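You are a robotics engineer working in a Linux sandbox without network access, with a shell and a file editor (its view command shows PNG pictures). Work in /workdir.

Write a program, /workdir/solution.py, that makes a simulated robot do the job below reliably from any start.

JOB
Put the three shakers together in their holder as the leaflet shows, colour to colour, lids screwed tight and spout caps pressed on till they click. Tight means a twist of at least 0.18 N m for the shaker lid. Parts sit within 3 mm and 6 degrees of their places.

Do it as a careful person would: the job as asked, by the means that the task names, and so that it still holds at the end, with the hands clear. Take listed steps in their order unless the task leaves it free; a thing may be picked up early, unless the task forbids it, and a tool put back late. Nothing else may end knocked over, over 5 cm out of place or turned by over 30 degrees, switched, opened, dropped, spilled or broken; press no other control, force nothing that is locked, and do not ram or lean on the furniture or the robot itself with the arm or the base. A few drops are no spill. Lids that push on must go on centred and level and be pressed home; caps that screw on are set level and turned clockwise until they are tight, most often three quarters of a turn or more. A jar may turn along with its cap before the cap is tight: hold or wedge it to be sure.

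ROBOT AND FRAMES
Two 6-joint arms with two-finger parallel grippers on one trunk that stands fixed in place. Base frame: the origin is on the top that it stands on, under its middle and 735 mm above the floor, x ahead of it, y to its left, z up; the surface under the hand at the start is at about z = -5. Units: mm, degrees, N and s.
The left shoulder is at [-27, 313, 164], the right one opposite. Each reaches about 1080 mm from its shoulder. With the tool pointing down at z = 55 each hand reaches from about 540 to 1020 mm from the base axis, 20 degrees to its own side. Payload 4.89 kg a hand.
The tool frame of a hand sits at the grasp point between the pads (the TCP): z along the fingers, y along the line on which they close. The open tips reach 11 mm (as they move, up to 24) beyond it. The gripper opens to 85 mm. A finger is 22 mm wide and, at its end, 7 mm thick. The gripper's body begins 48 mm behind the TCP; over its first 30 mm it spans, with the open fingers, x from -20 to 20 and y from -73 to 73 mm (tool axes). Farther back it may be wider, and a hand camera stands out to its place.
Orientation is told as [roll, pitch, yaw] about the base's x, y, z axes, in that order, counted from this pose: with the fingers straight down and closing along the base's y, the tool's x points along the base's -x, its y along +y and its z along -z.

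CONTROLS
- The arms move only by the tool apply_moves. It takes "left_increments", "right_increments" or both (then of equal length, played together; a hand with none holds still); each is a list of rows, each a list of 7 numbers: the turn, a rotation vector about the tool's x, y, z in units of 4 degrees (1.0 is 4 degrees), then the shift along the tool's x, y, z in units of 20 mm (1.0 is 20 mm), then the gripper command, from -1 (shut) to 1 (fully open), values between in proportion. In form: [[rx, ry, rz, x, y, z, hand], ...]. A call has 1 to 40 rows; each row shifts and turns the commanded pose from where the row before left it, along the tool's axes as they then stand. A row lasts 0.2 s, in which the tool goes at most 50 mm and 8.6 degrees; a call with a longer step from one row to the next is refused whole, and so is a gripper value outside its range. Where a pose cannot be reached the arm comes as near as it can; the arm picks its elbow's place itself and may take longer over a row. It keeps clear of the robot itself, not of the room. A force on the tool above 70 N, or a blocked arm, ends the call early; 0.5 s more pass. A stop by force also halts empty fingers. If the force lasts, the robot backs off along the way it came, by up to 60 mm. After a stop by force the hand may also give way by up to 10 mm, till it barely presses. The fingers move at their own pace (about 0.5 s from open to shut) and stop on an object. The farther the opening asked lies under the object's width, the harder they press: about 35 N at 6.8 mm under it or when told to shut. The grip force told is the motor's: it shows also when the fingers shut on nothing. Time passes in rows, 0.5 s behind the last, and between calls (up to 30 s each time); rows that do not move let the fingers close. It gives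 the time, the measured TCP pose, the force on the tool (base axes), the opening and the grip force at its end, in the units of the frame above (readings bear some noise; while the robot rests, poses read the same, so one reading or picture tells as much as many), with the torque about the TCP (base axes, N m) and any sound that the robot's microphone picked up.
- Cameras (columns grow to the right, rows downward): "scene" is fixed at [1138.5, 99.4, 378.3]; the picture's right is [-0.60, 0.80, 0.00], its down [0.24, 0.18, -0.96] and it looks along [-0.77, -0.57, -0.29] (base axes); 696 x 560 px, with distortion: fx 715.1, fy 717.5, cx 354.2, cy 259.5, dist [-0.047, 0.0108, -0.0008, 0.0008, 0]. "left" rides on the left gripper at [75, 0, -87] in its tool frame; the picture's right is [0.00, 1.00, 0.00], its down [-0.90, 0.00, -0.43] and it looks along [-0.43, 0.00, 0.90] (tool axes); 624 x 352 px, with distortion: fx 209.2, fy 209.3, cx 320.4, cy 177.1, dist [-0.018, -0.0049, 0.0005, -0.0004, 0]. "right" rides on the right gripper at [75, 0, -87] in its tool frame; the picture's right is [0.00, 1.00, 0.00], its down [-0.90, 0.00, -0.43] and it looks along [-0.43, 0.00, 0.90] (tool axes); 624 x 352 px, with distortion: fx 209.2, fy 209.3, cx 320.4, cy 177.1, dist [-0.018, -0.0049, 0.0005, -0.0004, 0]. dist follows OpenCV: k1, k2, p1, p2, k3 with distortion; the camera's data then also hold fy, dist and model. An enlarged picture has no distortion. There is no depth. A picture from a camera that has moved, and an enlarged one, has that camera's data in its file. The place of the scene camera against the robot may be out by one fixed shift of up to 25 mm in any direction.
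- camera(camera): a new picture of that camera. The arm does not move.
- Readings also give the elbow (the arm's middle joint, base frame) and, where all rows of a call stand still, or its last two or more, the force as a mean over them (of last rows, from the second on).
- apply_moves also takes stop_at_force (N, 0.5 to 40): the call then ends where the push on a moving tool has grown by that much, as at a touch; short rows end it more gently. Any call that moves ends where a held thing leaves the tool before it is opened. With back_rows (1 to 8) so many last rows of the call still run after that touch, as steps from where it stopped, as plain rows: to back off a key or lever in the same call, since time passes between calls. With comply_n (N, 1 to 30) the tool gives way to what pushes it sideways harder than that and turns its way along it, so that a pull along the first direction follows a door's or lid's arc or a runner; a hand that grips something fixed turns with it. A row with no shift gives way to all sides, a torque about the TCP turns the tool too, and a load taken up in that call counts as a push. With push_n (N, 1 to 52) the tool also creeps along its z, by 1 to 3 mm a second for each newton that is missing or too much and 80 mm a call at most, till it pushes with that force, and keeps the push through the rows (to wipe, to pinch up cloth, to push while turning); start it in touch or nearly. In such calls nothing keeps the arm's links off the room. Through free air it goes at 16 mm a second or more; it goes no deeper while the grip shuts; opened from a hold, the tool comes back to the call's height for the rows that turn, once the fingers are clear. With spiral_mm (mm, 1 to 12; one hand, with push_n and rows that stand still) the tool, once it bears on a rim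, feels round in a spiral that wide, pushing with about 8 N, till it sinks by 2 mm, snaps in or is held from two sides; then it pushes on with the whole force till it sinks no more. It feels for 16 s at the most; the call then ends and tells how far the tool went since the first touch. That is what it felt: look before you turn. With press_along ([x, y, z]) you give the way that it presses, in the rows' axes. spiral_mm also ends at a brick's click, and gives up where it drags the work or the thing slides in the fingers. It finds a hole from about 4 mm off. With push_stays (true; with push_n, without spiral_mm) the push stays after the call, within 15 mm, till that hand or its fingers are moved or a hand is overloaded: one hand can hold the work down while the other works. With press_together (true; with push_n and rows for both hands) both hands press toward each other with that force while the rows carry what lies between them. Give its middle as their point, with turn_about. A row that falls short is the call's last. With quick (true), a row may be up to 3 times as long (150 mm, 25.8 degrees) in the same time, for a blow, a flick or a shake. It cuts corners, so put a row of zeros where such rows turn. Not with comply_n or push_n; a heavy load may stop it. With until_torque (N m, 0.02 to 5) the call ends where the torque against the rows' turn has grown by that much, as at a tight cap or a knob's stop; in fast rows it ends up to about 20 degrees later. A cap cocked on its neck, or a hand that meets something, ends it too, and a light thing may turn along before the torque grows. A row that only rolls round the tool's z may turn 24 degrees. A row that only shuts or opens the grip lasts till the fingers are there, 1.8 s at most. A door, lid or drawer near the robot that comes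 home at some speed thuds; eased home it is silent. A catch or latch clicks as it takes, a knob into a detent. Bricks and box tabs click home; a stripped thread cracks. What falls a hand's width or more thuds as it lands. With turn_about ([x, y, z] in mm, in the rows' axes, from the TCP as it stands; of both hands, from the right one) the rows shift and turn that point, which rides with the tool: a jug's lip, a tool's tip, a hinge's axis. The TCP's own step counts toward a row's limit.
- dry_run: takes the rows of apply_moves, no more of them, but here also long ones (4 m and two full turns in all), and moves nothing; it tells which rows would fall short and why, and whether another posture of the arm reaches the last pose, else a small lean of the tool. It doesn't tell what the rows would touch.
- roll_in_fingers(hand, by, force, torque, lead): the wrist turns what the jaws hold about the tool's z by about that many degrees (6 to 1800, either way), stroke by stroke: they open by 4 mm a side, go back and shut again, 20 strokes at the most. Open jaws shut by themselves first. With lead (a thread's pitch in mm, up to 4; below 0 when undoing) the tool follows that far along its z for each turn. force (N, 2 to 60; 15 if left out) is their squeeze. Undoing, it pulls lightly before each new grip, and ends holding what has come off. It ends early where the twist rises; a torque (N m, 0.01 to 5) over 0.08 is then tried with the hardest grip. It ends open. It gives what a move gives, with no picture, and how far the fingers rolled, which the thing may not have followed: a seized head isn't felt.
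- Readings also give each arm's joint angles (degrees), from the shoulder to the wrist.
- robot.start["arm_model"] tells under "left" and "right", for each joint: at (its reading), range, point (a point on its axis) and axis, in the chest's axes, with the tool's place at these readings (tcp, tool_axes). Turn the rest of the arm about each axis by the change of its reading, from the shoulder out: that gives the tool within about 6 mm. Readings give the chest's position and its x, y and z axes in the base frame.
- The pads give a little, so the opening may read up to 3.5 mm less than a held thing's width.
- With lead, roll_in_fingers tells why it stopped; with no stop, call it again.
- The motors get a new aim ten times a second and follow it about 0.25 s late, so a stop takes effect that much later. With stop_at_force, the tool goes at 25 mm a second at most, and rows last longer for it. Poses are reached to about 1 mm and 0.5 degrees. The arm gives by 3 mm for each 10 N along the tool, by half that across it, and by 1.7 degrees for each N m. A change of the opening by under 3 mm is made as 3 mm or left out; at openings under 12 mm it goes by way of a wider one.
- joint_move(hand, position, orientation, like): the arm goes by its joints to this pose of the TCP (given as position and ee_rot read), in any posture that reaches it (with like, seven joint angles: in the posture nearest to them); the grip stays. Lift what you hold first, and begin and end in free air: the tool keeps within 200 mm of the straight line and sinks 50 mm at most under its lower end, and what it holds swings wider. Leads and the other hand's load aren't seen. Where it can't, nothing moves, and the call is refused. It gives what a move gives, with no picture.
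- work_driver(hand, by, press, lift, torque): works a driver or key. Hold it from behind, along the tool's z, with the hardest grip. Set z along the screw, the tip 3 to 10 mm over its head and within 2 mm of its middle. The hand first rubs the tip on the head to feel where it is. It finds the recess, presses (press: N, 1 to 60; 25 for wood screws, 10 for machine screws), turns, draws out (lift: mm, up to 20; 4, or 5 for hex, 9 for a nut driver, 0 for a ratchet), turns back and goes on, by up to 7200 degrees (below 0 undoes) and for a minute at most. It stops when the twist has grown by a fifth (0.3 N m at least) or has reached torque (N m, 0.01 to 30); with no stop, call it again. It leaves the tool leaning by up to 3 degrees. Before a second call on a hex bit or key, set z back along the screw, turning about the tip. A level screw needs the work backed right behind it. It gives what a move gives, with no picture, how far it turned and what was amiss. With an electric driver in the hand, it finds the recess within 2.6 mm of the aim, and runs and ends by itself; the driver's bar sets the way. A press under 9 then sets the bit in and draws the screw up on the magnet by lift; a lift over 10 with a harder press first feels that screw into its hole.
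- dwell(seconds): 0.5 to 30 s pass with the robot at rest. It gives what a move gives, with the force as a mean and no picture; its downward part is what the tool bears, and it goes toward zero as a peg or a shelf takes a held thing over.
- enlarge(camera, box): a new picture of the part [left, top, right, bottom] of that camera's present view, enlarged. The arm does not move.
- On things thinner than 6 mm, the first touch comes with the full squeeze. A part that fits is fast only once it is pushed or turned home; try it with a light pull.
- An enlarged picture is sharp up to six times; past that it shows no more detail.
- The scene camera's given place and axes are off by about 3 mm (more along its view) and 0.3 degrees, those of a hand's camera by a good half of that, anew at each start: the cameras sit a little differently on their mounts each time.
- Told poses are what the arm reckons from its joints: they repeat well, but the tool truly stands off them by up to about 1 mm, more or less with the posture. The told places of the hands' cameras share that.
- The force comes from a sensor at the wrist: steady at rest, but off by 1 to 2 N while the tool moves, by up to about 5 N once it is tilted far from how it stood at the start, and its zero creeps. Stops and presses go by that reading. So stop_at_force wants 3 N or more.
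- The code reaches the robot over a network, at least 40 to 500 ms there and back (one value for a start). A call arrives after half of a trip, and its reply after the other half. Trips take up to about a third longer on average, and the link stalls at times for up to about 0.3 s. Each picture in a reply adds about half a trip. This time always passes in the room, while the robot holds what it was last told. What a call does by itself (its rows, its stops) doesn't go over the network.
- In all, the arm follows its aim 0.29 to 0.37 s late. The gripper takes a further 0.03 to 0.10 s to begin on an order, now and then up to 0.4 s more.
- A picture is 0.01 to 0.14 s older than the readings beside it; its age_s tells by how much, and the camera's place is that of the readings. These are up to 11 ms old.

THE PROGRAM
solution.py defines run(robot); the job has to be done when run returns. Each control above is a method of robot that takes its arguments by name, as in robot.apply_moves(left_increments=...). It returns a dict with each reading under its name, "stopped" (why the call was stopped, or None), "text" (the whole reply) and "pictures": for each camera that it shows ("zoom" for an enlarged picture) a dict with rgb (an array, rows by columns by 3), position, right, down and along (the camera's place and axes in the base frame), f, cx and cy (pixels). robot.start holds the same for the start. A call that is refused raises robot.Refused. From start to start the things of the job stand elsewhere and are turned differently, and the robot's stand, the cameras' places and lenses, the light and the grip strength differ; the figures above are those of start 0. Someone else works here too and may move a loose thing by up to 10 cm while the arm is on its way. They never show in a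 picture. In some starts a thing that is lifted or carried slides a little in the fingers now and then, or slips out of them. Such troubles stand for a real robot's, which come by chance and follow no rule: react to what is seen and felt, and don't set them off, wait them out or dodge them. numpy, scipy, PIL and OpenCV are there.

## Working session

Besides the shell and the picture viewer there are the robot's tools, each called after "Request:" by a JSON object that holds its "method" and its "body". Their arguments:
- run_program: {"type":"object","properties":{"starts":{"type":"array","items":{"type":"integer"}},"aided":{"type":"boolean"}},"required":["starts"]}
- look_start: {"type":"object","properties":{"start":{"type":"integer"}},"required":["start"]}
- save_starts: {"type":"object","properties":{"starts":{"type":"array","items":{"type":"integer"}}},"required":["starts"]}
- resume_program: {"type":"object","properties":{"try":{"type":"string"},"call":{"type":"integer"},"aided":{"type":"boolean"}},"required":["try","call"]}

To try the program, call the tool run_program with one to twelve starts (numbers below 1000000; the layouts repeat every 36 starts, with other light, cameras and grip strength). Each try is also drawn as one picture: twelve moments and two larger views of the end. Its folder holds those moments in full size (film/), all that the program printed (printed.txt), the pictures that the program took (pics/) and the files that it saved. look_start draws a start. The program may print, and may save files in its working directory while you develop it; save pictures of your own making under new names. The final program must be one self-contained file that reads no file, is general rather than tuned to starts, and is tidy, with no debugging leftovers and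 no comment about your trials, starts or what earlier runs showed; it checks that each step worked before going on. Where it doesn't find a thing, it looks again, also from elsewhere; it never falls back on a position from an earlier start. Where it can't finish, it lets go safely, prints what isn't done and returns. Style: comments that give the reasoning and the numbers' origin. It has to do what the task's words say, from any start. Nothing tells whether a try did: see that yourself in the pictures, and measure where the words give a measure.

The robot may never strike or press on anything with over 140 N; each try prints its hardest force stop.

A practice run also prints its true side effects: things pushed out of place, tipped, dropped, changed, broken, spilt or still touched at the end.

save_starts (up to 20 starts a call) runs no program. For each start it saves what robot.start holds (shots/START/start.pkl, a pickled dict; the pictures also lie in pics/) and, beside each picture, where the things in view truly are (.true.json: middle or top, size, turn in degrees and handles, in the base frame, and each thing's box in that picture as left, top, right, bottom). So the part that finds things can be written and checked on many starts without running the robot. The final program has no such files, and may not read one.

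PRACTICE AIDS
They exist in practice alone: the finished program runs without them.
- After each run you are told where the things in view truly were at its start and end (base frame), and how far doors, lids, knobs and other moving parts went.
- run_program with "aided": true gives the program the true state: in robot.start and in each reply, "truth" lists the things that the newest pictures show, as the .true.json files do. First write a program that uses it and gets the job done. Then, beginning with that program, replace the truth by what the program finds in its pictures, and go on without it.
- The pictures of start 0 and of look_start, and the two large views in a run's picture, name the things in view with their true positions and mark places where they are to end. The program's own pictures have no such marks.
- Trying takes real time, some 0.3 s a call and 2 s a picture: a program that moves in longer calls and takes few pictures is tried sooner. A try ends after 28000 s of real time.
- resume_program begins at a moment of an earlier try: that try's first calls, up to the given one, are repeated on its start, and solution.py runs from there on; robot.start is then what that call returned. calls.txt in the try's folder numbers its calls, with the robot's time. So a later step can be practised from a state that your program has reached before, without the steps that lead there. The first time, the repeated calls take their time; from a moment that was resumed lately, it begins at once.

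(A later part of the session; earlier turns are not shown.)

```bash
cd /workdir && sed -n 381,720p src/50_job.py
```

```text
        self.close_on(part)
        self.failed.pop()
        self.world.loose.remove(part)
        if part.upright:
            part.axes = turn(Z, arm.pose.yaw)       # the pads have squared a bottle to themselves
            seen, match = fit_upright([arm.look_at(part)], part)
            part = seen if match > GOOD_MATCH else part
        self.held, self.held_gap = arm.pose.hold(part), arm.gap

    @property
    def holding(self):
        return self.held is not None and self.arm.gap > 3

    def check_grip(self):
        """The fingers close further if a part slips out, or slides to its neck or spout."""
        if self.arm.gap < self.held_gap - 4:
            raise Setback(f"the {self.held} has slipped")

    def measure_held(self):
        """Notes how the part lies in the fingers; says whether it showed."""
        self.check_grip()
        guess = self.arm.pose.carry(self.held)
        view = self.arm.look_at(guess.moved(-Z * guess.kind.slide / 3))
        seen, match = fit_held(view, guess)
        if match > FAIR_MATCH:
            self.held = view.hand.hold(seen)
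        return match > FAIR_MATCH

    def let_go(self, opening):
        """Opens, and rises till the tips are 12 over the part."""
        arm = self.arm
        top = arm.pose.carry(self.held).top
        arm.grip(opening)
        self.held = None
        arm.move(arm.pose.moved(Z * (top + 12 - lowest_tip(arm.pose, opening))), mm=15)

    def set_down(self, opening):
        """Lowers the held part, if there is one, till it touches, and lets go."""
        arm = self.arm
        if self.holding:
            drop = arm.pose.carry(self.held).bottom - TABLE + 10
            arm.through([arm.pose.moved(-Z * drop)], 3, stop_at_force=4)
            self.let_go(opening)

    def put_down(self):
        """Sets the held part on a free bit of table, as nearly upright as the hand can turn it.
        Gives the place of its middle."""
        arm, world, held = self.arm, self.world, self.held
        upright = righting_lean(held)
        options = []
        for rank, spot in enumerate(world.free_spots(arm.pose.at)[:5]):
            for yaw, share in product(every(30), (1.0, 0.9, 0.75, 0.0)):
                lean = arm.pose.lean + share * (np.clip(upright, *LEANS) - arm.pose.lean)
                pose = Pose(np.zeros(3), yaw, lean)
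                if share and held.kind.topples(pose.carry(held).tilt):
                    continue
                pose = pose.moved(spot - pose.carry(held).middle)
                low = min(pose.carry(held).bottom, lowest_tip(pose, arm.gap))
                # A part that still lies is easiest to take again across the arm's line
                in_line = abs(pose.carry(held).axes[:, 2] @ heading(bearing(spot - SHOULDER)))
                options.append(Option(pose.moved(Z * (TABLE - low)), self.held_gap + 18,
                                      0.6 * abs(upright - lean) + 2 * rank + 6 * in_line))
        seat = self.choose(options, [])
        self.travel(world.raised(seat.pose, arm.gap, held)[0], 0.0)
        self.set_down(seat.opening)
        return seat.pose.carry(held).middle

    def set_aside(self, part):
        """Moves a part to a free bit of table, righting it as far as can be in one go."""
        self.pick(part)
        self.measure_held()
        self.find_again(part, self.put_down())

    def touch(self, point, depth, ignore):
        """Brings the shut finger tips down on a point, or at most so much deeper, till they
        touch. Gives the pose in which they are at the point."""
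        arm = self.arm
        poses = [Pose(point, yaw, lean) for yaw in every(15) for lean in (0, 15, 30)]
        pose = self.choose([Option(pose.moved(point - pose.points(Z * tip_reach(0))), 0.0,
                                   2 * pose.lean) for pose in poses], ignore).pose
        arm.grip(0)
        self.travel(pose.moved(Z * 16))
        arm.settle(pose.moved(Z * 8), 0.8)
        arm.through([pose.moved(-Z * depth)], 2, stop_at_force=4)
        return pose

    def drag(self, part):
        """Bears lightly on a part and draws it 40 mm the way that is most open."""
        def openness(way):
            return sum(self.world.distances(part.moved(way * share).balls[:, :3], [part]).min()
                       for share in (0.25, 0.5, 1.0))

        way = max((40 * heading(angle) for angle in range(0, 360, 15)), key=openness)
        self.in_doubt = part
        self.touch(np.array([*part.middle[:2], part.top]), part.top - part.middle[2], [part])
        self.arm.push(5, 10, shift=way / 10)
        self.arm.move(self.arm.pose.moved(Z * 40), mm=15)
        self.arm.grip(OPEN)
        self.find_again(part, part.middle + way)

    def free(self, part):
        """Makes room for the fingers round a part: sets aside a neighbour that hems it in, or
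        else draws it away from what cannot be moved."""
        world = self.world
        for _ in range(3):
            if not best_grasp(world, part).cramped:
                return
            others = sorted(world.without([part]).loose,
                            key=lambda other: other.box.distance(part.middle))
            movable = [other for other in others[:3] if not best_grasp(world, other).cramped]
            if not best_grasp(world.without(movable), part).cramped:
                self.set_aside(max(movable, key=lambda other: best_grasp(world.without([other]),
                                                                         part).merit))
            elif not (part.kind is BOTTLE and part.upright):    # which would tip over
                self.drag(part)

    def make_room(self):
        """Sets aside the parts that the shakers would box in, as between holder and leaflet."""
        world = self.world
        for part in list(world.loose):
            if part.kind is not BOTTLE and world.holder.boxes[0].distance(part.middle) < 70:
                now = best_grasp(world.without(world.loose), part).merit
                if best_grasp(world.when_finished(), part).merit < min(6, now - 3):
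                    self.set_aside(part)

    def place(self, colour):
        """Carries the held part to the shaker of that colour, sets it on and looks at it."""
        arm, world, kind = self.arm, self.world, self.held.kind
        foot = self.seat_of(kind, colour)
        option = self.choose([Option(place_pose(self.held, foot, yaw), kind.width + 2 * play, cost)
                              for yaw in every(90 if kind is BOTTLE else 15, world.holder.yaw)
                              for play, cost in ((7, 0), (3, 4))], world.stacks[colour])
        seat, just_over = option.pose, Z * (OVERLAP[kind] + 5)
        stage = seat.moved(just_over)
        if kind in (LID, CAP):      # beside the shaker it does not show against its own colour
            front = world.holder.front
            stage = stage.moved(front * 45 * np.sign((arm.pose.at - foot) @ front))
        self.travel(world.raised(stage, arm.gap, self.held)[0], 0.0)
        for attempt in range(3):
            if not self.measure_held():
                raise Setback(f"the {self.held} does not show in the fingers as it was taken")
            seat = place_pose(self.held, foot, seat.yaw)
            if attempt == 0:
                arm.move(seat.at_height(max(arm.pose.at[2], (seat.at + just_over)[2] + 8)), mm=25)
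                arm.feel_to(seat.moved(just_over))
            arm.settle(seat.moved(just_over))
            if self.lower(seat, feel_round=attempt > 0):
                break
            arm.move(seat.moved(just_over + Z * 10), mm=15)
        else:
            raise Setback(f"the {self.held} does not go into its seat")
        self.let_go(option.opening)
        part = self.seen_in_seat(kind, colour)
        if part is None:
            raise Setback(f"the {kind.name} does not show in its seat")
        part.home = kind in (BOTTLE, CAGE)
        world.stacks[colour].append(part)

    def lower(self, seat, feel_round):
        """Lowers the held part, giving way sideways; says whether it got to its seat.

        A part that catches on an edge mostly goes on once the push has been eased.
        """
        arm = self.arm
        for push in range(3):
            if push == 2 and feel_round:
                arm.push(10, 2, spiral_mm=4)
            arm.through([arm.pose.at_height(seat.at[2] - 6)], 3, comply_n=3,
                        stop_at_force=12 if self.held.kind is BOTTLE else 5)
            self.check_grip()
            if arm.pose.at[2] - seat.at[2] < 3:
                return True
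        return False

    # ---- screwing and pressing

    def screw(self, colour):
        """Turns the lid clockwise, a wrist's range at a time, till the twist is TIGHT."""
        arm, lid = self.arm, self.world.stacks[colour][-1]
        arm.opening = opening = LID.width + 14
        grasp = standing_grasp(lid, 0.0, 0.0)
        grasp = replace(grasp, yaw=posture(grasp).wrist + WRIST_RANGE)
        self.travel(grasp.moved(Z * 45))
        arm.settle(grasp.moved(Z * 20), 1.0)
        arm.feel_to(grasp)
        turned = 0.0
        # The thread takes a turn and a half; a lid that spins on has not caught it
        while turned < 1000:
            arm.through([grasp.moved(-Z * PITCH * min(turned, 540) / 360)], degrees=20)
            arm.settle(grasp.moved(-Z * PITCH * min(turned, 540) / 360), 0.6)
            self.close_on(lid)
            tight = self.stroke(8.0 if turned == 0 else 4.0)
            turned += max(grasp.yaw - arm.pose.yaw, 100)
            arm.grip(opening)
            if tight:
                break
        arm.move(arm.pose.moved(Z * 45), mm=15)
        # A lid that jams at the thread's start stands 5 higher than one that is home
        seen = self.seen_in_seat(LID, colour, HOME, within=3.3)
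        if not tight or seen is None:
            raise Setback(f"the {lid} did not screw home")
        lid.foot, lid.home = seen.foot, True

    def stroke(self, spin):
        """Turns the gripped lid by spin degrees a row; says whether it got tight."""
        arm = self.arm
        rest, stopped = arm.twist, None
        while not stopped and arm.wrist < 140:
            stopped = arm.push(6, int(min(40, (148 - arm.wrist) / spin)), spin, until_torque=0.12)
        # That stop springs back, so the last degrees go in plain steps: about 0.1 N m each
        for _ in range(12 if stopped else 0):
            arm.through([replace(arm.pose, yaw=arm.pose.yaw - 1.2)])
            if arm.twist - rest >= TIGHT:
                return True
        return False

    def press(self, colour):
        """Presses on the cap's top with the shut finger tips, harder each time, till it clicks."""
        arm, cap = self.arm, self.world.stacks[colour][-1]
        arm.sounds.clear()
        pose = self.touch(cap.points(Z * CAP.height), 5, self.world.stacks[colour])
        loose_by = arm.pose.at[2] - pose.at[2]
        for force in (20, 32, 42, 52) if abs(loose_by) < 3.5 else ():
            arm.push(force, 6)
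            if any("snap" in sound or "click" in sound for sound in arm.sounds):
                cap.home = True
                break
        arm.move(pose.moved(Z * 30), mm=15)
        if not cap.home:
            raise Setback(f"the {cap} did not click on")

    # ---- the whole

    def candidates(self, colour):
        """The loose parts that could go on that shaker next."""
        kind = KINDS[min(len(self.world.stacks[colour]), len(KINDS) - 1)]
        return [part for part in self.world.loose
                if part.kind is kind and part.colour in (colour, "white")]

    def advance(self, colour):
        """Does the next step on the shaker of that colour."""
        world = self.world
        kind = KINDS[world.progress(colour)]
        if len(world.stacks[colour]) == world.progress(colour):
            part = min(self.candidates(colour), default=None,
                       key=lambda part: length(part.foot - self.arm.pose.at))
            if part is None:
                raise Setback(f"no {kind.name} was found for the {colour} shaker")
            # Each go turns a fallen part by a right angle at most
            for _ in range(4):
                if not part.upright:
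                    self.set_aside(part)
            if not part.upright:
                raise Setback(f"the {part} could not be stood up")
            self.pick(part)
            self.place(colour)
        if kind is LID:
            self.screw(colour)
        if kind is CAP:
            self.press(colour)

    def clear_the_hand(self):
        """Lets go safely of whatever is held, and rises."""
        arm = self.arm
        try:
            if self.holding:
                self.put_down()
        except Setback:     # with nowhere to take it, it is set down where it is
            self.set_down(self.held_gap + 18)
        self.held = None
        arm.move(within_reach(arm.pose.at_height(max(arm.pose.at[2], OVER_ALL + 40))))
        arm.grip(OPEN)

    def recover(self):
        """After a setback: empties the hand, and finds out anew where everything is."""
        self.clear_the_hand()
        self.check_shakers()
        self.survey(self.look_round(), any_way_up=True)

    def next_step(self, setbacks):
        """The earliest step that is left, as (number, colour). One that has failed waits for the
        others of its number; parts near the shoulder go first, as they hem the arm in."""
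        def urgency(step):
            nearest = min([length((part.foot - SHOULDER)[:2]) for part in self.candidates(step[1])],
                          default=0)
            return step[0], setbacks[step], nearest

        steps = [(self.world.progress(colour), colour) for colour in COLOURS]
        return min((s for s in steps if setbacks[s] < MOST_SETBACKS), key=urgency, default=None)

    def do_all(self):
        """Works through the leaflet's steps, each for all three shakers, and looks at the
        shakers after each."""
        self.arm.park_the_left_hand()
        self.learn_the_table()
        self.calibrate()
        setbacks, checked = Counter(), 0
        unsure = bool(self.world.missing())
        while checked < len(KINDS) and (step := self.next_step(setbacks)):
            try:
                if unsure:
                    self.recover()
                elif step[0] > checked:
                    before = self.left_undone()
                    self.check_shakers()
                    if self.left_undone() != before:
                        raise Setback("the shakers are not as they were left")
                    checked = step[0]
                else:
                    if step[0] == 0 and setbacks[step] < MOST_SETBACKS - 2:
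                        self.make_room()
                    self.advance(step[1])
                unsure = False
            except (Setback, self.arm.robot.Refused) as why:
                print(f"Setback: {why}")
                setbacks[step] += 1
                unsure = True

    def left_undone(self):
        if self.world is None:
            return ["nothing has been put together"]
        return [f"{colour} shaker: {', '.join(k.name for k in KINDS[self.world.progress(colour):])}"
                for colour in COLOURS if self.world.progress(colour) < len(KINDS)]


def run(robot):
    job = Job(robot)
    for stage in (job.do_all, job.clear_the_hand):
        try:
            stage()
        except (Setback, robot.Refused) as why:
            print(f"Stopped: {why}")
    undone = job.left_undone()
    print("Not done: " + "; ".join(undone) if undone else "All three shakers are put together.")
```

```bash
cd /workdir && cat dev_hooks.py | head -90; ls runs/024_start78; grep -v -E "^\s*$" runs/024_start78/log.txt | cut -c1-170 | grep -v -E "held|seat|measure|inspect" | head -90
```

```text
# ---- DEV HOOKS
import builtins, traceback, sys, time as _time
_log = open('log.txt', 'w'); _n = [0]; _job = [None]
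np.set_printoptions(precision=1, suppress=True)
def L(*a):
    t = _job[0].arm.reply['time'] if _job[0] is not None and hasattr(_job[0], 'arm') else 0
    builtins.print(f'{t:6.1f}', *a, file=_log, flush=True)
def print(*a):
    L('PRINT', *a)
    if not str(a[0]).startswith('Setback'): builtins.print(*[str(x)[:110] for x in a])
def _overlay(view, parts, txt):
    im = np.ascontiguousarray(np.asarray(view.picture['rgb'])[..., ::-1]).copy()
    for p in parts:
        own, n, o = outline(view, p)
        for q, oo in zip(view.project(p.points(own))[::2], o[::2]):
            if np.all(np.abs(q) < 5000): cv2.circle(im, (int(q[0]*16), int(q[1]*16)), 12, (0,255,255) if oo else (255,0,255), -1, shift=4)
    cv2.putText(im, txt, (4, im.shape[0]-6), 0, .5, (0,0,0), 3); cv2.putText(im, txt, (4, im.shape[0]-6), 0, .5, (255,255,255), 1)
    _n[0] += 1; cv2.imwrite(f'ov{_n[0]:03d}.jpg', im); return _n[0]
import pickle
_fits = []
def _wrapfit(name):
    f = globals()[name]
    def g(views, guess, *a, **k):
        r = f(views, guess, *a, **k); who = sys._getframe(1).f_code.co_name
        if who not in ('fit_upright', 'calibrate', 'fit_any', 'fit_held') and (who != '<genexpr>' or name == 'fit_upright') and r:
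            views = views if isinstance(views, list) else [views]; guess = guess if isinstance(guess, Part) else r[0]
            for v in views[1:]: _overlay(v, [r[0]], who)
            p, m = r; n = _overlay(views[0], [p], f'{who} {p} {m:.2f}')
            v = views[0]; _fits.append((n, who, p.kind.name, p.colour, p.foot.copy(), p.axes.copy(), m, {k: x for k, x in v.picture.items() if k != 'rgb'}, cv2.imencode('.png', np.asarray(v.picture['rgb']))[1], v.hand.at, v.hand.angles, v.gap))
            L(f'  see[{n}] {who} {p} foot', p.foot, 'd', p.foot - guess.foot, f'tilt {p.tilt:.1f} m {m:.2f}')
        return r
    globals()[name] = g
for _k in ('fit_edges', 'fit_upright', 'fit_any', 'fit_held'):
    if _k in globals(): _wrapfit(_k)
_play = Arm.play
def _p(self, rows, **o):
    r = _play(self, rows, **o); R = self.reply; p = self.pose
    extra = [l[:70] for l in R['text'].split('\n') if l.startswith(('heard', 'the right'))]
    if o or r or extra or sys._getframe(1).f_code.co_name == 'grip' or abs(R['right_ft_torque'][2]) > .1:
        L('    mv', len(rows), ' '.join(f'{k[:6]}={v}' for k, v in o.items() if k != 'press_along'), p.at, p.angles, 'F', R['right_ft_force'], 'Tz', R['right_ft_torque'][2], 'gap', self.gap, (r or '')[:130].replace('(right hand)', '').split(';')[0], *extra)
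    return r
Arm.play = _p
def _wrapm(name):
    f = getattr(Job, name)
    def g(self, *a, **k):
        _job[0] = self
        if name != 'choose' and name != 'lower': L(name, *[getattr(x, 'name', x) for x in a if not isinstance(x, (list, Pose, float))])
        try: r = f(self, *a, **k)
        except Setback as e:
            if not getattr(e, 'logged', 0):
                L('SETBACK in', name, e); e.logged = 1
                if 'room' in str(e) or 'clear way' in str(e):
                    L('  dry:', _dry[0][:260]); w = self.world; enc = lambda p: (p.kind.name, p.colour, p.foot, p.axes)
                    pickle.dump(dict(holder=vars(w.holder), leaflet=[vars(b) for b in w.leaflet], loose=[enc(p) for p in w.loose], stacks={c: [enc(p) for p in s] for c, s in w.stacks.items()}, clutter=w.clutter and w.clutter.data, pose=(self.arm.pose.at, *self.arm.pose.angles), held=self.held and enc(self.held)), open(f'world{_n[0]}.pkl', 'wb')); L('  dumped', _n[0])
            raise
        if name == 'choose': L('  chose', r.pose.at, r.pose.angles, r.opening, 'room %.1f cost %.1f' % (r.room, r.cost))
        if name == 'lower': L('  short %.1f' % (self.arm.pose.at[2] - a[0].at[2]), r)
        if name == 'check_shakers': L('  stacks', [[p.home for p in s] for s in self.world.stacks.values()])
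        if name == 'calibrate': L(self.world.holder, self.arm.lens.white.round(2).tolist(), self.arm.lens.error.round(2).tolist())
        if name == 'survey':
            L('  loose', len(self.world.loose), 'clutter', self.world.clutter.n); np.save(f'clutter{_n[0]}.npy', self.world.clutter.data); L('  ', self.world.leaflet[:1] and self.world.leaflet[0].middle, self.world.leaflet[:1] and round(bearing(self.world.leaflet[0].axes[:, 0])))
        return r
    setattr(Job, name, g)
for _k in ('learn_the_table', 'calibrate', 'survey', 'pick', 'place', 'screw', 'press', 'choose', 'lower', 'put_down', 'recover', 'check_shakers', 'find_fallen', 'examine', 'set_aside', 'drag'):
    if hasattr(Job, _k): _wrapm(_k)
_dry = ['']
_ho = spout_is_open
def spout_is_open(view, lid):
    inside, rim = (lightness(view, lid, ring(6.35 + step, 35.3)) for step in (-1.6, 1.6))
    L('  spout[%d] %.2f' % (_overlay(view, [], 'spout'), np.median(inside / rim)))
    return _ho(view, lid)
_fa = fit_any; _anys = []
def fit_any(views, kind, colour, near):
    t = _time.process_time(); r = _fa(views, kind, colour, near); tr = [x for x in _truth[0] if x['name'].endswith(kind.name)]
    tr = min(tr, key=lambda x: length(np.array(x['centre']) - near), default=None)
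    if tr: L('  TRUE', tr['centre'], 'tilt', tr['tilt'], 'err %.1f %.0f' % (length(r[0].middle - tr['centre']), r[0].tilt - tr['tilt']), 'cpu %.1f' % (_time.process_time() - t))
    _anys.append((_n[0], kind.name, colour, near, tr, [({k: x for k, x in v.picture.items() if k != 'rgb'}, cv2.imencode('.png', np.asarray(v.picture['rgb']))[1], v.hand.at, v.hand.angles, v.gap) for v in views]))
    return r
_truth = [[]]
class _Spy:
    def __init__(self, robot): self._r = robot
    def __getattr__(self, k):
        f = getattr(self._r, k)
        if k == 'dry_run':
            def d(**a):
                r = f(**a)
                if 'every row is in reach' not in r['text']: _dry[0] = r['text']; L('   dry', sys._getframe(2).f_code.co_name, len(a['right_increments']), r['text'][28:170].replace('\n', ' '))
                return r
anys.pkl
calls.txt
clutter105.npy
clutter24.npy
clutter55.npy
clutter65.npy
clutter75.npy
clutter85.npy
clutter95.npy
film
film.png
fits.pkl
log.txt
ov001.jpg
ov002.jpg
ov003.jpg
ov004.jpg
ov005.jpg
ov006.jpg
ov007.jpg
ov008.jpg
ov009.jpg
ov010.jpg
ov011.jpg
ov012.jpg
ov013.jpg
ov014.jpg
ov015.jpg
ov016.jpg
ov017.jpg
ov018.jpg
ov019.jpg
ov020.jpg
ov021.jpg
ov022.jpg
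ov023.jpg
ov024.jpg
ov025.jpg
ov026.jpg
ov027.jpg
ov028.jpg
ov029.jpg
ov030.jpg
ov031.jpg
ov032.jpg
ov033.jpg
ov034.jpg
ov035.jpg
ov036.jpg
ov037.jpg
ov038.jpg
ov039.jpg
ov040.jpg
ov041.jpg
ov042.jpg
ov043.jpg
ov044.jpg
ov045.jpg
ov046.jpg
ov047.jpg
ov048.jpg
ov049.jpg
ov050.jpg
ov051.jpg
ov052.jpg
ov053.jpg
ov054.jpg
ov055.jpg
ov056.jpg
ov057.jpg
ov058.jpg
ov059.jpg
ov060.jpg
ov061.jpg
ov062.jpg
ov063.jpg
ov064.jpg
ov065.jpg
ov066.jpg
ov067.jpg
ov068.jpg
ov069.jpg
ov070.jpg
ov071.jpg
ov072.jpg
ov073.jpg
ov074.jpg
ov075.jpg
ov076.jpg
ov077.jpg
ov078.jpg
ov079.jpg
ov080.jpg
ov081.jpg
ov082.jpg
ov083.jpg
ov084.jpg
ov085.jpg
ov086.jpg
ov087.jpg
ov088.jpg
ov089.jpg
ov090.jpg
ov091.jpg
ov092.jpg
ov093.jpg
ov094.jpg
ov095.jpg
ov096.jpg
ov097.jpg
ov098.jpg
ov099.jpg
ov100.jpg
ov101.jpg
ov102.jpg
ov103.jpg
ov104.jpg
ov105.jpg
ov106.jpg
ov107.jpg
ov108.jpg
ov109.jpg
ov110.jpg
ov111.jpg
ov112.jpg
ov113.jpg
ov114.jpg
ov115.jpg
ov116.jpg
ov117.jpg
ov118.jpg
ov119.jpg
ov120.jpg
ov121.jpg
ov122.jpg
ov123.jpg
ov124.jpg
ov125.jpg
ov126.jpg
ov127.jpg
ov128.jpg
ov129.jpg
ov130.jpg
ov131.jpg
ov132.jpg
ov133.jpg
ov134.jpg
ov135.jpg
ov136.jpg
ov137.jpg
ov138.jpg
ov139.jpg
ov140.jpg
ov141.jpg
ov142.jpg
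ov143.jpg
ov144.jpg
ov145.jpg
ov146.jpg
ov147.jpg
ov148.jpg
ov149.jpg
ov150.jpg
ov151.jpg
ov152.jpg
ov153.jpg
ov154.jpg
ov155.jpg
ov156.jpg
ov157.jpg
ov158.jpg
ov159.jpg
ov160.jpg
ov161.jpg
ov162.jpg
ov163.jpg
ov164.jpg
ov165.jpg
ov166.jpg
ov167.jpg
ov168.jpg
ov169.jpg
ov170.jpg
ov171.jpg
ov172.jpg
ov173.jpg
ov174.jpg
ov175.jpg
ov176.jpg
ov177.jpg
ov178.jpg
ov179.jpg
ov180.jpg
ov181.jpg
ov182.jpg
ov183.jpg
ov184.jpg
ov185.jpg
ov186.jpg
ov187.jpg
ov188.jpg
ov189.jpg
ov190.jpg
ov191.jpg
ov192.jpg
ov193.jpg
ov194.jpg
ov195.jpg
ov196.jpg
ov197.jpg
ov198.jpg
ov199.jpg
ov200.jpg
ov201.jpg
ov202.jpg
ov203.jpg
ov204.jpg
ov205.jpg
ov206.jpg
ov207.jpg
ov208.jpg
ov209.jpg
ov210.jpg
ov211.jpg
ov212.jpg
ov213.jpg
ov214.jpg
ov215.jpg
ov216.jpg
ov217.jpg
ov218.jpg
ov219.jpg
ov220.jpg
pics
printed.txt
solution.py
   2.2 learn_the_table
  32.9 survey
  39.5   see[1] <genexpr> red lid foot [ 950.3 -365.5   -5. ] d [ 0.3 -0.5  0. ] tilt 0.0 m 1.00
  39.5   see[2] <genexpr> red lid foot [ 950.3 -365.5   -5. ] d [0.3 2.  0. ] tilt 0.0 m 1.00
  43.2   see[3] <genexpr> green cap foot [ 565.9 -260.9   -5. ] d [-2.8  0.1  0. ] tilt 0.0 m 1.00
  43.2   see[4] <genexpr> green cap foot [ 565.9 -260.9   -5. ] d [ 1.2 -0.5  0. ] tilt 0.0 m 1.00
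  47.2   see[5] <genexpr> green bottle foot [ 842.6 -477.8   -5. ] d [-0.4  1.2  0. ] tilt 0.0 m 0.86
  47.2   see[6] <genexpr> green bottle foot [ 842.6 -477.8   -5. ] d [-5.4  1.2  0. ] tilt 0.0 m 0.86
  51.0   see[7] <genexpr> white cage foot [ 720.6 -235.4   -5. ] d [ 0.6 -0.4  0. ] tilt 0.0 m 1.00
  51.0   see[8] <genexpr> white cage foot [ 720.6 -235.4   -5. ] d [-1.1  1.2  0. ] tilt 0.0 m 1.00
  54.3   see[9] <genexpr> green lid foot [ 561.  -337.9   -5. ] d [-0.7  0.5  0. ] tilt 0.0 m 1.00
  54.3   see[10] <genexpr> green lid foot [ 561.  -337.9   -5. ] d [ 1.  -1.2  0. ] tilt 0.0 m 1.00
  57.3   see[11] <genexpr> white cage foot [ 721.7 -317.4   -5. ] d [-0.8  0.1  0. ] tilt 0.0 m 1.00
  57.3   see[12] <genexpr> white cage foot [ 721.7 -317.4   -5. ] d [0.5 0.1 0. ] tilt 0.0 m 1.00
  61.6   see[13] <genexpr> white cage foot [ 325.1 -334.7   -5. ] d [0.1 2.8 0. ] tilt 0.0 m 1.00
  61.6   see[14] <genexpr> white cage foot [ 325.1 -334.7   -5. ] d [-1.6 -0.6  0. ] tilt 0.0 m 1.00
  66.4   see[15] <genexpr> blue cap foot [ 840.5 -403.7   -5. ] d [-1.2 -0.4  0. ] tilt 0.0 m 0.92
  66.4   see[16] <genexpr> blue cap foot [ 840.5 -403.7   -5. ] d [-1.1 -0.3  0. ] tilt 0.0 m 0.92
  69.7   see[17] <genexpr> red bottle foot [ 645.5 -389.1   -5. ] d [ 0.5 -0.4 -0. ] tilt 0.0 m 0.94
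  69.7   see[18] <genexpr> red bottle foot [ 645.5 -389.1   -5. ] d [-1.7  1.3  0. ] tilt 0.0 m 0.94
  72.4   see[19] <genexpr> blue lid foot [ 727.3 -402.4   -5. ] d [-1.  -0.7  0. ] tilt 0.0 m 0.88
  72.4   see[20] <genexpr> blue lid foot [ 727.3 -402.4   -5. ] d [-1.  -0.7  0. ] tilt 0.0 m 0.88
  75.5   see[21] <genexpr> red cap foot [ 556.  -429.6   -5. ] d [-1.  -0.6  0. ] tilt 0.0 m 0.99
  75.5   see[22] <genexpr> red cap foot [ 556.  -429.6   -5. ] d [-0.9 -0.5  0. ] tilt 0.0 m 0.99
  78.9   see[23] <genexpr> blue bottle foot [ 345.7 -541.8   -5. ] d [2.7 1.2 0. ] tilt 0.0 m 0.83
  78.9   see[24] <genexpr> blue bottle foot [ 345.7 -541.8   -5. ] d [-7.3  1.2  0. ] tilt 0.0 m 0.83
  78.9   loose 12 clutter 9075
  78.9    [ 614.7 -725.7  126.9] -18
  78.9 calibrate
 103.5 Holder(dot=array([ 616.4, -460.5,   31. ]), yaw=np.float64(0.05568566587535423), order=('blue', 'green', 'red')) [0.01, -0.06] [0.75, 0.83, 0.22, -0.13, -0.09, -0.
 103.5 set_aside red cap
 103.5 pick red cap
 103.5   chose [ 556.  -429.6   22.1] [-90.   0.   0.] 36 room 2.8 cost 4.6
 118.0     mv 25 stop_a=6 [ 556.5 -429.9   47.6] [-90.1   0.    0. ] F [0.6, 0.2, -0.1] Tz 0.02 gap 36.4 
 120.2     mv 7 stop_a=6 [ 556.9 -430.1   22.4] [-90.1   0.    0. ] F [0.1, 0.1, 0.3] Tz 0.02 gap 36.4 
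 121.5     mv 1  [ 556.9 -430.1   22.6] [-90.1   0.    0. ] F [0.0, 0.2, 0.7] Tz 0.02 gap 27.6 
 121.5   see[28] pick red cap foot [ 557.8 -429.3   -5. ] d [0.8 0.  0. ] tilt 0.0 m 0.92
 121.5 put_down
 121.5   chose [ 449.1 -328.6   22.6] [-90.   -0.7   0. ] 45.6 room 35.4 cost 0.0
 128.4     mv 10 stop_a=4 [ 448.3 -329.1   22.5] [-90.1  -0.5   0. ] F [0.4, -0.1, 0.5] Tz 0.02 gap 27.6 stopped in row 8 : the force on the tool changed by as much as wa
 129.5     mv 1  [ 448.3 -329.1   22.5] [-90.1  -0.5  -0.1] F [-0.2, 0.0, -0.1] Tz 0.02 gap 45.2 
 130.8 examine cap red [ 450.  -328.     4.5]
 147.7 pick blue bottle
 147.7   chose [ 345.7 -541.8   83.6] [-94.2   0.    0. ] 70 room 71.8 cost 0.2
 155.1     mv 5 stop_a=6 [ 346.5 -542.4  145.5] [-94.2   0.    0. ] F [0.1, 0.0, -0.1] Tz 0.02 gap 70.4 
 158.7     mv 14 stop_a=6 [ 346.9 -540.6   83.4] [-93.7  -0.    0.1] F [0.2, 0.1, 0.2] Tz 0.01 gap 70.4 
 161.9     mv 1  [ 346.7 -541.5   83.6] [-93.7  -0.    0.1] F [-0.4, -0.1, -0.2] Tz 0.0 gap 52.0 
 161.9   see[33] pick blue bottle foot [ 347.4 -542.    -5. ] d [ 1.  -0.4  0. ] tilt 0.0 m 0.72
 161.9 place blue
 161.9   chose [ 527.9 -499.5   89.6] [-89.9  -0.    0. ] 66 room 41.1 cost 0.0
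 170.8     mv 10 stop_a=6 [ 527.7 -500.8  125.1] [-90.2  -0.5   0.1] F [-0.3, -0.8, -0.4] Tz 0.02 gap 52.0 
 173.3     mv 15 comply=3 stop_a=12 [ 528.5 -499.8  120.5] [-89.7  -0.7  -0.2] F [-0.1, -0.4, -1.4] Tz -0.01 gap 52.0 stopped in row 5 : the force on the tool changed by 
 176.3     mv 14 comply=3 stop_a=12 [ 528.3 -499.8   95.9] [-89.8  -0.5  -0.2] F [-0.3, 0.4, 1.5] Tz -0.02 gap 52.0 stopped in row 12 : the force on the tool changed by a
 177.4     mv 5 comply=3 stop_a=12 [ 528.2 -500.1   95.8] [-89.8  -0.3  -0.1] F [0.0, -0.2, 1.5] Tz 0.0 gap 52.0 stopped in row 4 : the force on the tool changed by as mu
 177.4   short 5.8 False
 188.6     mv 15 comply=3 stop_a=12 [ 527.8 -500.3   95.5] [-90.3   0.   -0.1] F [0.0, -0.4, 1.2] Tz 0.01 gap 52.0 stopped in row 15 : the force on the tool changed by as
 188.6   short -0.4 True
 189.7     mv 1  [ 527.7 -500.3   95.4] [-90.3   0.   -0.1] F [-0.3, 0.1, 0.3] Tz 0.01 gap 66.0 
 191.4 pick red bottle
 191.4   chose [ 645.5 -389.1   83.6] [-75.9   0.    0. ] 70 room 41.2 cost 0.1
 198.5     mv 5 stop_a=6 [ 646.4 -389.2  145.1] [-77.   -0.2  -0.1] F [0.3, -0.1, 0.0] Tz 0.01 gap 70.0 
 202.1     mv 14 stop_a=6 [ 646.3 -389.2   84.2] [-77.   -0.2  -0.1] F [-0.1, -0.4, 0.1] Tz 0.01 gap 70.0 
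 204.0     mv 1  [ 646.3 -389.    84.7] [-77.   0.   0.] F [0.3, 0.0, 0.3] Tz 0.01 gap 52.0 
 204.0   see[41] pick red bottle foot [ 647.3 -389.2   -5. ] d [0.7 0.1 0. ] tilt 0.0 m 0.81
 204.0 place red
 204.0   chose [ 703.6 -499.4   90.7] [-89.9   0.    0. ] 66 room 40.0 cost 0.1
 212.5     mv 10 stop_a=6 [ 703.2 -500.8  127.1] [-90.2  -0.5   0.1] F [0.4, 0.0, -0.5] Tz 0.01 gap 52.0 
 218.4     mv 15 comply=3 stop_a=12 [ 703.5 -500.5   90.7] [-89.9  -0.3   0. ] F [-0.2, -0.5, 5.5] Tz 0.02 gap 52.0 
 218.4   short -0.3 True
 219.9     mv 1  [ 703.5 -500.5   90.7] [-89.9  -0.3   0. ] F [0.0, -0.3, -0.1] Tz 0.01 gap 66.0 
 221.6 pick green bottle
 221.6   chose [ 842.6 -477.8   83.6] [-129.5    0.     0. ] 70 room 33.6 cost 0.3
 229.3     mv 5 stop_a=6 [ 843.9 -477.9  145.7] [-129.6    0.     0.1] F [0.6, 0.1, -0.2] Tz 0.02 gap 70.0 
 233.0     mv 14 stop_a=6 [ 843.9 -477.8   83.5] [-130.1    0.     0.2] F [0.2, 0.1, -0.4] Tz 0.01 gap 70.0 
 234.9     mv 1  [ 843.9 -477.8   83.8] [-130.1    0.     0.1] F [-0.5, 0.0, -0.5] Tz 0.0 gap 52.0 
 234.9   see[48] pick green bottle foot [ 844.7 -478.7   -5. ] d [ 1.3 -1.2  0. ] tilt 0.0 m 0.84
 234.9 place green
 234.9   chose [ 616.6 -498.9   89.8] [-179.9    0.     0. ] 66 room 30.2 cost 0.4
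 241.4 recover
 244.0     mv 1  [ 642.8 -387.   204.9] [-172.1    0.1   -0.4] F [0.1, -0.3, -1.0] Tz -0.02 gap 85.2 
 244.0 check_shakers
 253.1   stacks [[True], [], [True]]
 294.8 survey
 294.8 examine bottle green [ 690.9 -403.6   55. ]
 310.3   loose 10 clutter 13574
 310.3    [ 614.7 -725.7  126.9] -18
 310.3 set_aside green bottle
 310.3 pick green bottle
 310.3   chose [ 688.6 -411.9   51.3] [89.9  6.   0. ] 70 room 4.3 cost 17.6
 326.9     mv 13 stop_a=6 [ 686.9 -411.9  105.7] [89.8  6.   0. ] F [0.0, -0.4, -0.1] Tz 0.03 gap 70.4 
```

```bash
cd /workdir && grep -h -o "spout\[[^]]*\]*[^ ]* *[0-9.]*" runs/024*/log.txt | head -5; grep -h "spout" runs/024*/log.txt | head -5
```

```text
spout[125] 0.46
spout[128] 0.53
spout[131] 0.52
spout[139] 1.01
spout[145] 1.03
 797.1   spout[125] 0.46
 801.0   spout[128] 0.53
 805.0   spout[131] 0.52
 844.3   spout[139] 1.01
 896.3   spout[145] 1.03
```

```bash
cd /workdir
grep -h "spout\[" runs/024*/log.txt runs/023*/log.txt | awk '{print $3}' | sort -n | awk '{a[NR]=$1} END{for(i=1;i<=NR;i++) if (a[i]>0.6 && a[i]<0.95) printf "%s ", a[i]; print ""; print NR, a[1], a[NR]}'
grep -E "PRINT|SETBACK|^ *[0-9.]+ (set_aside|pick|place|recover|put_down|examine|drag)|chose|TRUE|gap [0-9.]+ *$" runs/024_start78/log.txt | grep -v stop_a | awk '$1>230 && $1<800' | cut -c1-150
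```

```text
0.61 0.61 0.61 0.61 0.61 0.62 0.62 0.63 0.63 0.63 0.63 0.64 0.64 0.65 0.65 0.65 0.65 0.66 0.66 0.66 0.66 0.67 0.68 0.68 0.69 0.69 0.70 0.70 0.70 0.71 0.72 0.73 0.73 0.73 0.73 0.73 0.90 0.90 0.91 0.92 0.92 0.92 0.93 0.93 0.93 0.93 0.94 0.94 
226 -0.12 1.05
 234.9     mv 1  [ 843.9 -477.8   83.8] [-130.1    0.     0.1] F [-0.5, 0.0, -0.5] Tz 0.0 gap 52.0 
 234.9 place green
 234.9   chose [ 616.6 -498.9   89.8] [-179.9    0.     0. ] 66 room 30.2 cost 0.4
 241.4 SETBACK in place a move was stopped in row 20 (right hand): the held thing left the tool
 241.4 PRINT Setback: a move was stopped in row 20 (right hand): the held thing left the tool
 241.4 recover
 244.0     mv 1  [ 642.8 -387.   204.9] [-172.1    0.1   -0.4] F [0.1, -0.3, -1.0] Tz -0.02 gap 85.2 
 294.8 examine bottle green [ 690.9 -403.6   55. ]
 310.3 set_aside green bottle
 310.3 pick green bottle
 310.3   chose [ 688.6 -411.9   51.3] [89.9  6.   0. ] 70 room 4.3 cost 17.6
 333.1     mv 1  [ 688.7 -412.    52.2] [90.3  6.  -0.2] F [0.2, 1.1, 1.6] Tz 0.04 gap 55.2 
 334.2     mv 1  [ 689.  -411.7   51.2] [90.3  6.1 -0.2] F [0.1, -0.5, 0.0] Tz 0.02 gap 68.0 
 334.2 SETBACK in pick the fingers closed to 55.2 mm on the green bottle
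 334.2 PRINT Setback: the fingers closed to 55.2 mm on the green bottle
 334.2 recover
 337.1     mv 1  [ 688.9 -412.8  204.6] [90.4  6.1  0.3] F [0.1, -0.3, -0.8] Tz -0.01 gap 84.8 
 390.2 examine bottle green [ 694.2 -405.8   55. ]
 405.7 set_aside green bottle
 405.7 pick green bottle
 405.7   chose [ 688.4 -357.9   34.6] [-89.8  33.6   0. ] 70 room 3.4 cost 19.7
 425.3     mv 1  [ 688.6 -356.6   38.4] [-88.8  32.7   0.4] F [-2.4, 1.7, 11.5] Tz -0.08 gap 58.0 
 427.8     mv 1  [ 688.5 -356.3   40.6] [-88.7  32.2   0.8] F [-0.8, -0.3, -0.8] Tz -0.07 gap 68.0 
 427.8 SETBACK in pick the fingers closed to 58.0 mm on the green bottle
 427.8 PRINT Setback: the fingers closed to 58.0 mm on the green bottle
 427.8 recover
 430.6     mv 1  [ 689.8 -360.1  198.5] [-88.7  33.3  -0.2] F [-1.0, -0.3, -1.4] Tz -0.11 gap 84.8 
 480.8 examine bottle green [ 692.5 -350.    55. ]
 496.4 set_aside green bottle
 496.4 pick green bottle
 496.4   chose [ 689.8 -407.    50.3] [90.3 24.4  0. ] 70 room 2.5 cost 24.1
 519.5     mv 1  [ 689.2 -407.    51.4] [90.4 24.3 -0.1] F [-0.6, -1.0, -0.6] Tz 0.05 gap 55.6 
 520.6     mv 1  [ 689.2 -407.    51.3] [90.4 24.3 -0.1] F [-0.4, -1.0, -0.7] Tz 0.05 gap 68.0 
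 520.6 SETBACK in pick the fingers closed to 55.6 mm on the green bottle
 520.6 PRINT Setback: the fingers closed to 55.6 mm on the green bottle
 520.6 recover
 523.5     mv 1  [ 689.5 -407.6  204.5] [90.4 24.3 -0.1] F [0.1, -0.5, -1.0] Tz 0.0 gap 85.2 
 576.5 examine bottle green [ 693.3 -400.8   55. ]
 591.9 set_aside green bottle
 591.9 pick green bottle
 591.9   chose [ 690.4 -408.7   50.6] [90.6  6.   0. ] 70 room 3.7 cost 25.6
 613.8     mv 1  [ 690.  -408.6   51.8] [90.6  5.9  0.2] F [-1.7, -0.9, 1.4] Tz 0.03 gap 55.6 
 614.9     mv 1  [ 689.6 -408.6   50.8] [90.6  6.2  0.2] F [-0.5, -1.0, -0.8] Tz 0.02 gap 68.4 
 614.9 SETBACK in pick the fingers closed to 55.6 mm on the green bottle
 614.9 PRINT Setback: the fingers closed to 55.6 mm on the green bottle
 614.9 recover
 617.7     mv 1  [ 689.9 -409.2  204.8] [90.6  6.2  0.2] F [-0.8, -0.9, -1.8] Tz 0.0 gap 85.2 
 670.6 examine bottle green [ 693. -344.   55.]
 686.0 set_aside green bottle
 686.0 pick green bottle
 686.0   chose [ 691.  -405.9   50.2] [90.8 24.4  0. ] 70 room 2.3 cost 32.0
 706.9     mv 1  [ 690.6 -406.3   51.9] [90.9 24.4 -0.3] F [-2.4, 1.6, 2.7] Tz 0.09 gap 55.6 
 708.4     mv 1  [ 690.6 -406.3   51.9] [90.9 24.4 -0.3] F [-0.7, -0.9, -1.5] Tz 0.07 gap 68.0 
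 708.4 SETBACK in pick the fingers closed to 55.6 mm on the green bottle
 708.4 PRINT Setback: the fingers closed to 55.6 mm on the green bottle
 708.4 recover
 711.2     mv 1  [ 691.4 -406.1  203.6] [90.9 24.3  0.2] F [-0.5, -0.6, -1.7] Tz 0.03 gap 85.2 
 764.5 examine lid blue [ 737.5 -410.    12.5]
 781.5 examine bottle green [ 637. -349.   55.]
```

```bash
cd /workdir && for d in runs/02[234]_start*; do echo -n "$(basename $d): "; grep -h "spout\[" $d/log.txt 2>/dev/null | awk '{printf "%s ", $3}'; echo; done | cut -c1-130
grep -E "PRINT|SETBACK|^ *[0-9.]+ (set_aside|pick|place|recover|put_down|examine|drag)|chose|TRUE|gap [0-9.]+ *$|see.*(examine|fit_any)" runs/024_start78/log.txt | grep -v stop_a | awk '$1>760 && $1<1000' | cut -c1-150
```

```text
022_start40: 0.54 0.47 0.53 0.48 0.52 0.01 0.00 0.10 0.48 -0.01 0.00 0.10 0.05 0.01 
022_start41: 0.45 0.52 0.53 0.46 0.51 -0.06 0.53 0.44 -0.00 0.00 -0.02 0.10 0.03 0.00 
022_start43: 0.51 0.53 0.45 0.51 -0.05 0.01 0.00 0.10 0.04 0.01 
022_start50: 0.52 0.51 0.54 0.52 0.53 0.48 0.51 0.52 0.48 0.52 0.54 0.49 0.52 -0.01 -0.01 0.03 0.49 -0.01 -0.01 0.05 0.04 0.00 
022_start52: 0.54 0.53 0.55 0.50 0.52 0.00 0.00 -0.06 0.03 0.05 0.00 
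022_start54: 0.56 0.53 0.59 0.48 0.52 -0.05 0.56 0.48 -0.01 0.56 0.48 -0.01 -0.00 0.07 0.47 -0.01 -0.00 0.08 0.01 0.01 
022_start55: 0.59 0.53 0.48 0.57 0.53 0.53 0.02 -0.02 0.04 0.04 0.53 -0.01 0.07 0.01 -0.01 
022_start57: 
022_start58: 0.50 0.51 0.52 0.48 0.49 -0.10 -0.09 0.51 0.06 -0.01 -0.01 0.06 0.04 0.01 
022_start60: 0.56 0.48 0.49 0.55 0.52 0.51 0.55 0.52 0.51 0.55 0.50 0.50 -0.01 0.02 0.49 0.51 0.03 0.51 0.52 0.04 0.50 0.50 -0.00 
022_start61: 0.49 0.50 0.54 0.48 0.50 -0.01 0.55 0.00 0.54 -0.00 0.01 0.05 0.02 0.01 
023_start100: 0.68 0.60 0.61 0.69 0.61 0.61 0.22 0.10 0.01 0.21 0.18 0.02 
023_start101: 0.73 0.61 0.62 0.02 -0.02 0.04 0.14 0.14 0.02 
023_start102: 0.71 0.63 0.63 -0.08 0.02 0.07 0.12 0.17 0.01 
023_start103: 0.72 0.63 0.67 -0.01 -0.11 0.02 0.05 0.13 0.02 
023_start74: 0.73 0.66 0.68 0.03 0.01 0.03 0.06 0.13 0.01 
023_start75: 0.70 0.62 0.64 0.02 0.00 0.01 0.05 0.11 0.02 
023_start82: 0.73 0.61 0.65 -0.10 0.01 0.01 0.06 0.12 0.02 
023_start83: 0.70 0.66 0.65 0.02 -0.12 0.02 0.09 0.17 0.02 
023_start84: 0.73 0.66 0.69 -0.00 0.01 0.01 0.04 0.11 0.02 
023_start95: 0.70 0.58 0.66 0.03 -0.09 0.05 0.06 0.14 0.03 
023_start98: 0.73 0.65 0.64 0.01 0.30 0.10 0.65 0.02 0.07 0.63 0.01 0.01 0.07 0.18 0.02 
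023_start99: 
024_start104: 0.46 0.53 0.52 1.01 1.03 1.00 0.94 0.97 1.00 
024_start105: 0.45 0.48 0.46 1.00 1.00 1.00 0.95 0.93 1.00 
024_start106: 0.43 0.51 0.47 1.00 1.00 1.01 0.93 0.98 0.99 
024_start107: 0.44 0.51 0.48 0.99 0.92 0.51 0.48 1.01 0.92 1.00 0.47 1.01 0.91 0.98 0.99 
024_start78: 0.50 0.51 0.47 0.99 0.99 1.00 0.95 0.95 0.99 
024_start80: 0.44 0.51 0.49 1.00 1.03 1.00 0.94 0.97 0.99 
024_start81: 0.44 0.53 0.52 1.00 1.04 1.01 0.90 0.98 1.00 
024_start85: 0.48 0.55 0.52 1.05 1.00 1.00 0.93 0.98 1.00 
024_start87: 0.44 0.51 0.52 0.46 0.51 0.47 1.01 1.01 1.01 0.98 0.97 0.99 
024_start89: 0.50 0.47 0.50 0.50 0.99 0.99 1.01 0.90 0.95 1.00 
024_start92: 0.42 0.49 0.51 1.00 1.03 1.00 0.93 0.98 1.00 
024_start99: 0.46 0.53 0.50 1.01 1.05 1.00 0.92 0.97 0.99 
 764.5 examine lid blue [ 737.5 -410.    12.5]
 781.5 examine bottle green [ 637. -349.   55.]
 800.4 set_aside green bottle
 800.4 pick green bottle
 800.4   chose [ 640.9 -395.6   27.9] [-88.1  24.4   0. ] 70 room 14.0 cost 9.2
 816.9     mv 1  [ 639.9 -395.1   28.3] [-88.2  24.5   0. ] F [-0.5, -0.8, -0.2] Tz -0.03 gap 52.0 
 816.9 put_down
 816.9   chose [ 479.3 -242.6   30.2] [-60.   24.5   0. ] 70.0 room 37.9 cost 55.3
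 828.2     mv 1  [ 479.6 -242.7   28.2] [-60.   24.6   0. ] F [-1.0, -1.2, -0.5] Tz -0.06 gap 70.8 
 829.9 examine bottle green [ 474.  -232.    21.6]
 845.4 set_aside green bottle
 845.4 pick green bottle
 845.4   chose [ 481.1 -243.7   27.3] [-60.2  33.6   0. ] 70 room 26.6 cost 6.8
 860.9     mv 1  [ 480.6 -242.9   27.9] [-59.9  33.5   0.2] F [-1.0, -1.2, -0.1] Tz -0.11 gap 52.0 
 860.9 put_down
 860.9   chose [ 470.9 -230.5   72.9] [-30. -40.   0.] 70.0 room 21.3 cost 11.7
 871.0     mv 1  [ 471.3 -230.7   77.6] [-29.8 -40.   -0.1] F [-0.3, -0.1, -0.9] Tz 0.01 gap 70.0 
 873.1 examine bottle green [ 474.  -232.    58.9]
 888.0 pick green bottle
 888.0   chose [ 476.9 -234.5   83.6] [-30.   0.   0.] 70 room 15.7 cost 0.4
 901.9     mv 1  [ 476.5 -235.3   83.6] [-28.7  -0.2  -0.2] F [-1.8, -0.7, 2.2] Tz 0.01 gap 52.0 
 901.9 place green
 901.9   chose [ 616.8 -500.5   89.6] [ 0.1 -0.2  0. ] 66 room 30.0 cost 0.2
 923.2     mv 1  [ 616.8 -499.5   89.3] [ 0.2 -0.5 -0.1] F [-0.5, -0.7, -0.8] Tz 0.02 gap 66.0 
 935.0 pick white cage
 935.0   chose [ 325.1 -334.7   40.9] [-90.   0.   0.] 27 room 56.2 cost 0.0
 951.1     mv 1  [ 325.3 -335.4   41.1] [-90.   -0.3   0. ] F [-0.1, -0.7, -0.2] Tz 0.01 gap 8.8 
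 951.1 place red
 951.1   chose [ 703.2 -501.1  149.1] [-89.9  -0.3   0. ] 23 room 39.4 cost 0.0
 969.8     mv 1  [ 703.6 -501.1  149. ] [-90.    1.3   0. ] F [-0.9, -1.1, -0.9] Tz 0.01 gap 23.6 
 971.1 pick white cage
 971.1   chose [ 721.7 -317.4   40.9] [-90.   0.   0.] 27 room 49.9 cost 0.0
 976.4   chose [ 725.5 -310.2   40.9] [-90.   0.   0.] 27 room 42.1 cost 0.0
 988.0     mv 1  [ 724.7 -309.9   40.6] [-90.    0.2   0.3] F [0.1, -0.9, -0.5] Tz 0.01 gap 8.8 
 988.0 place green
 988.0   chose [ 615.7 -499.7  148.6] [-89.9   0.2   0. ] 23 room 39.6 cost 0.0
```

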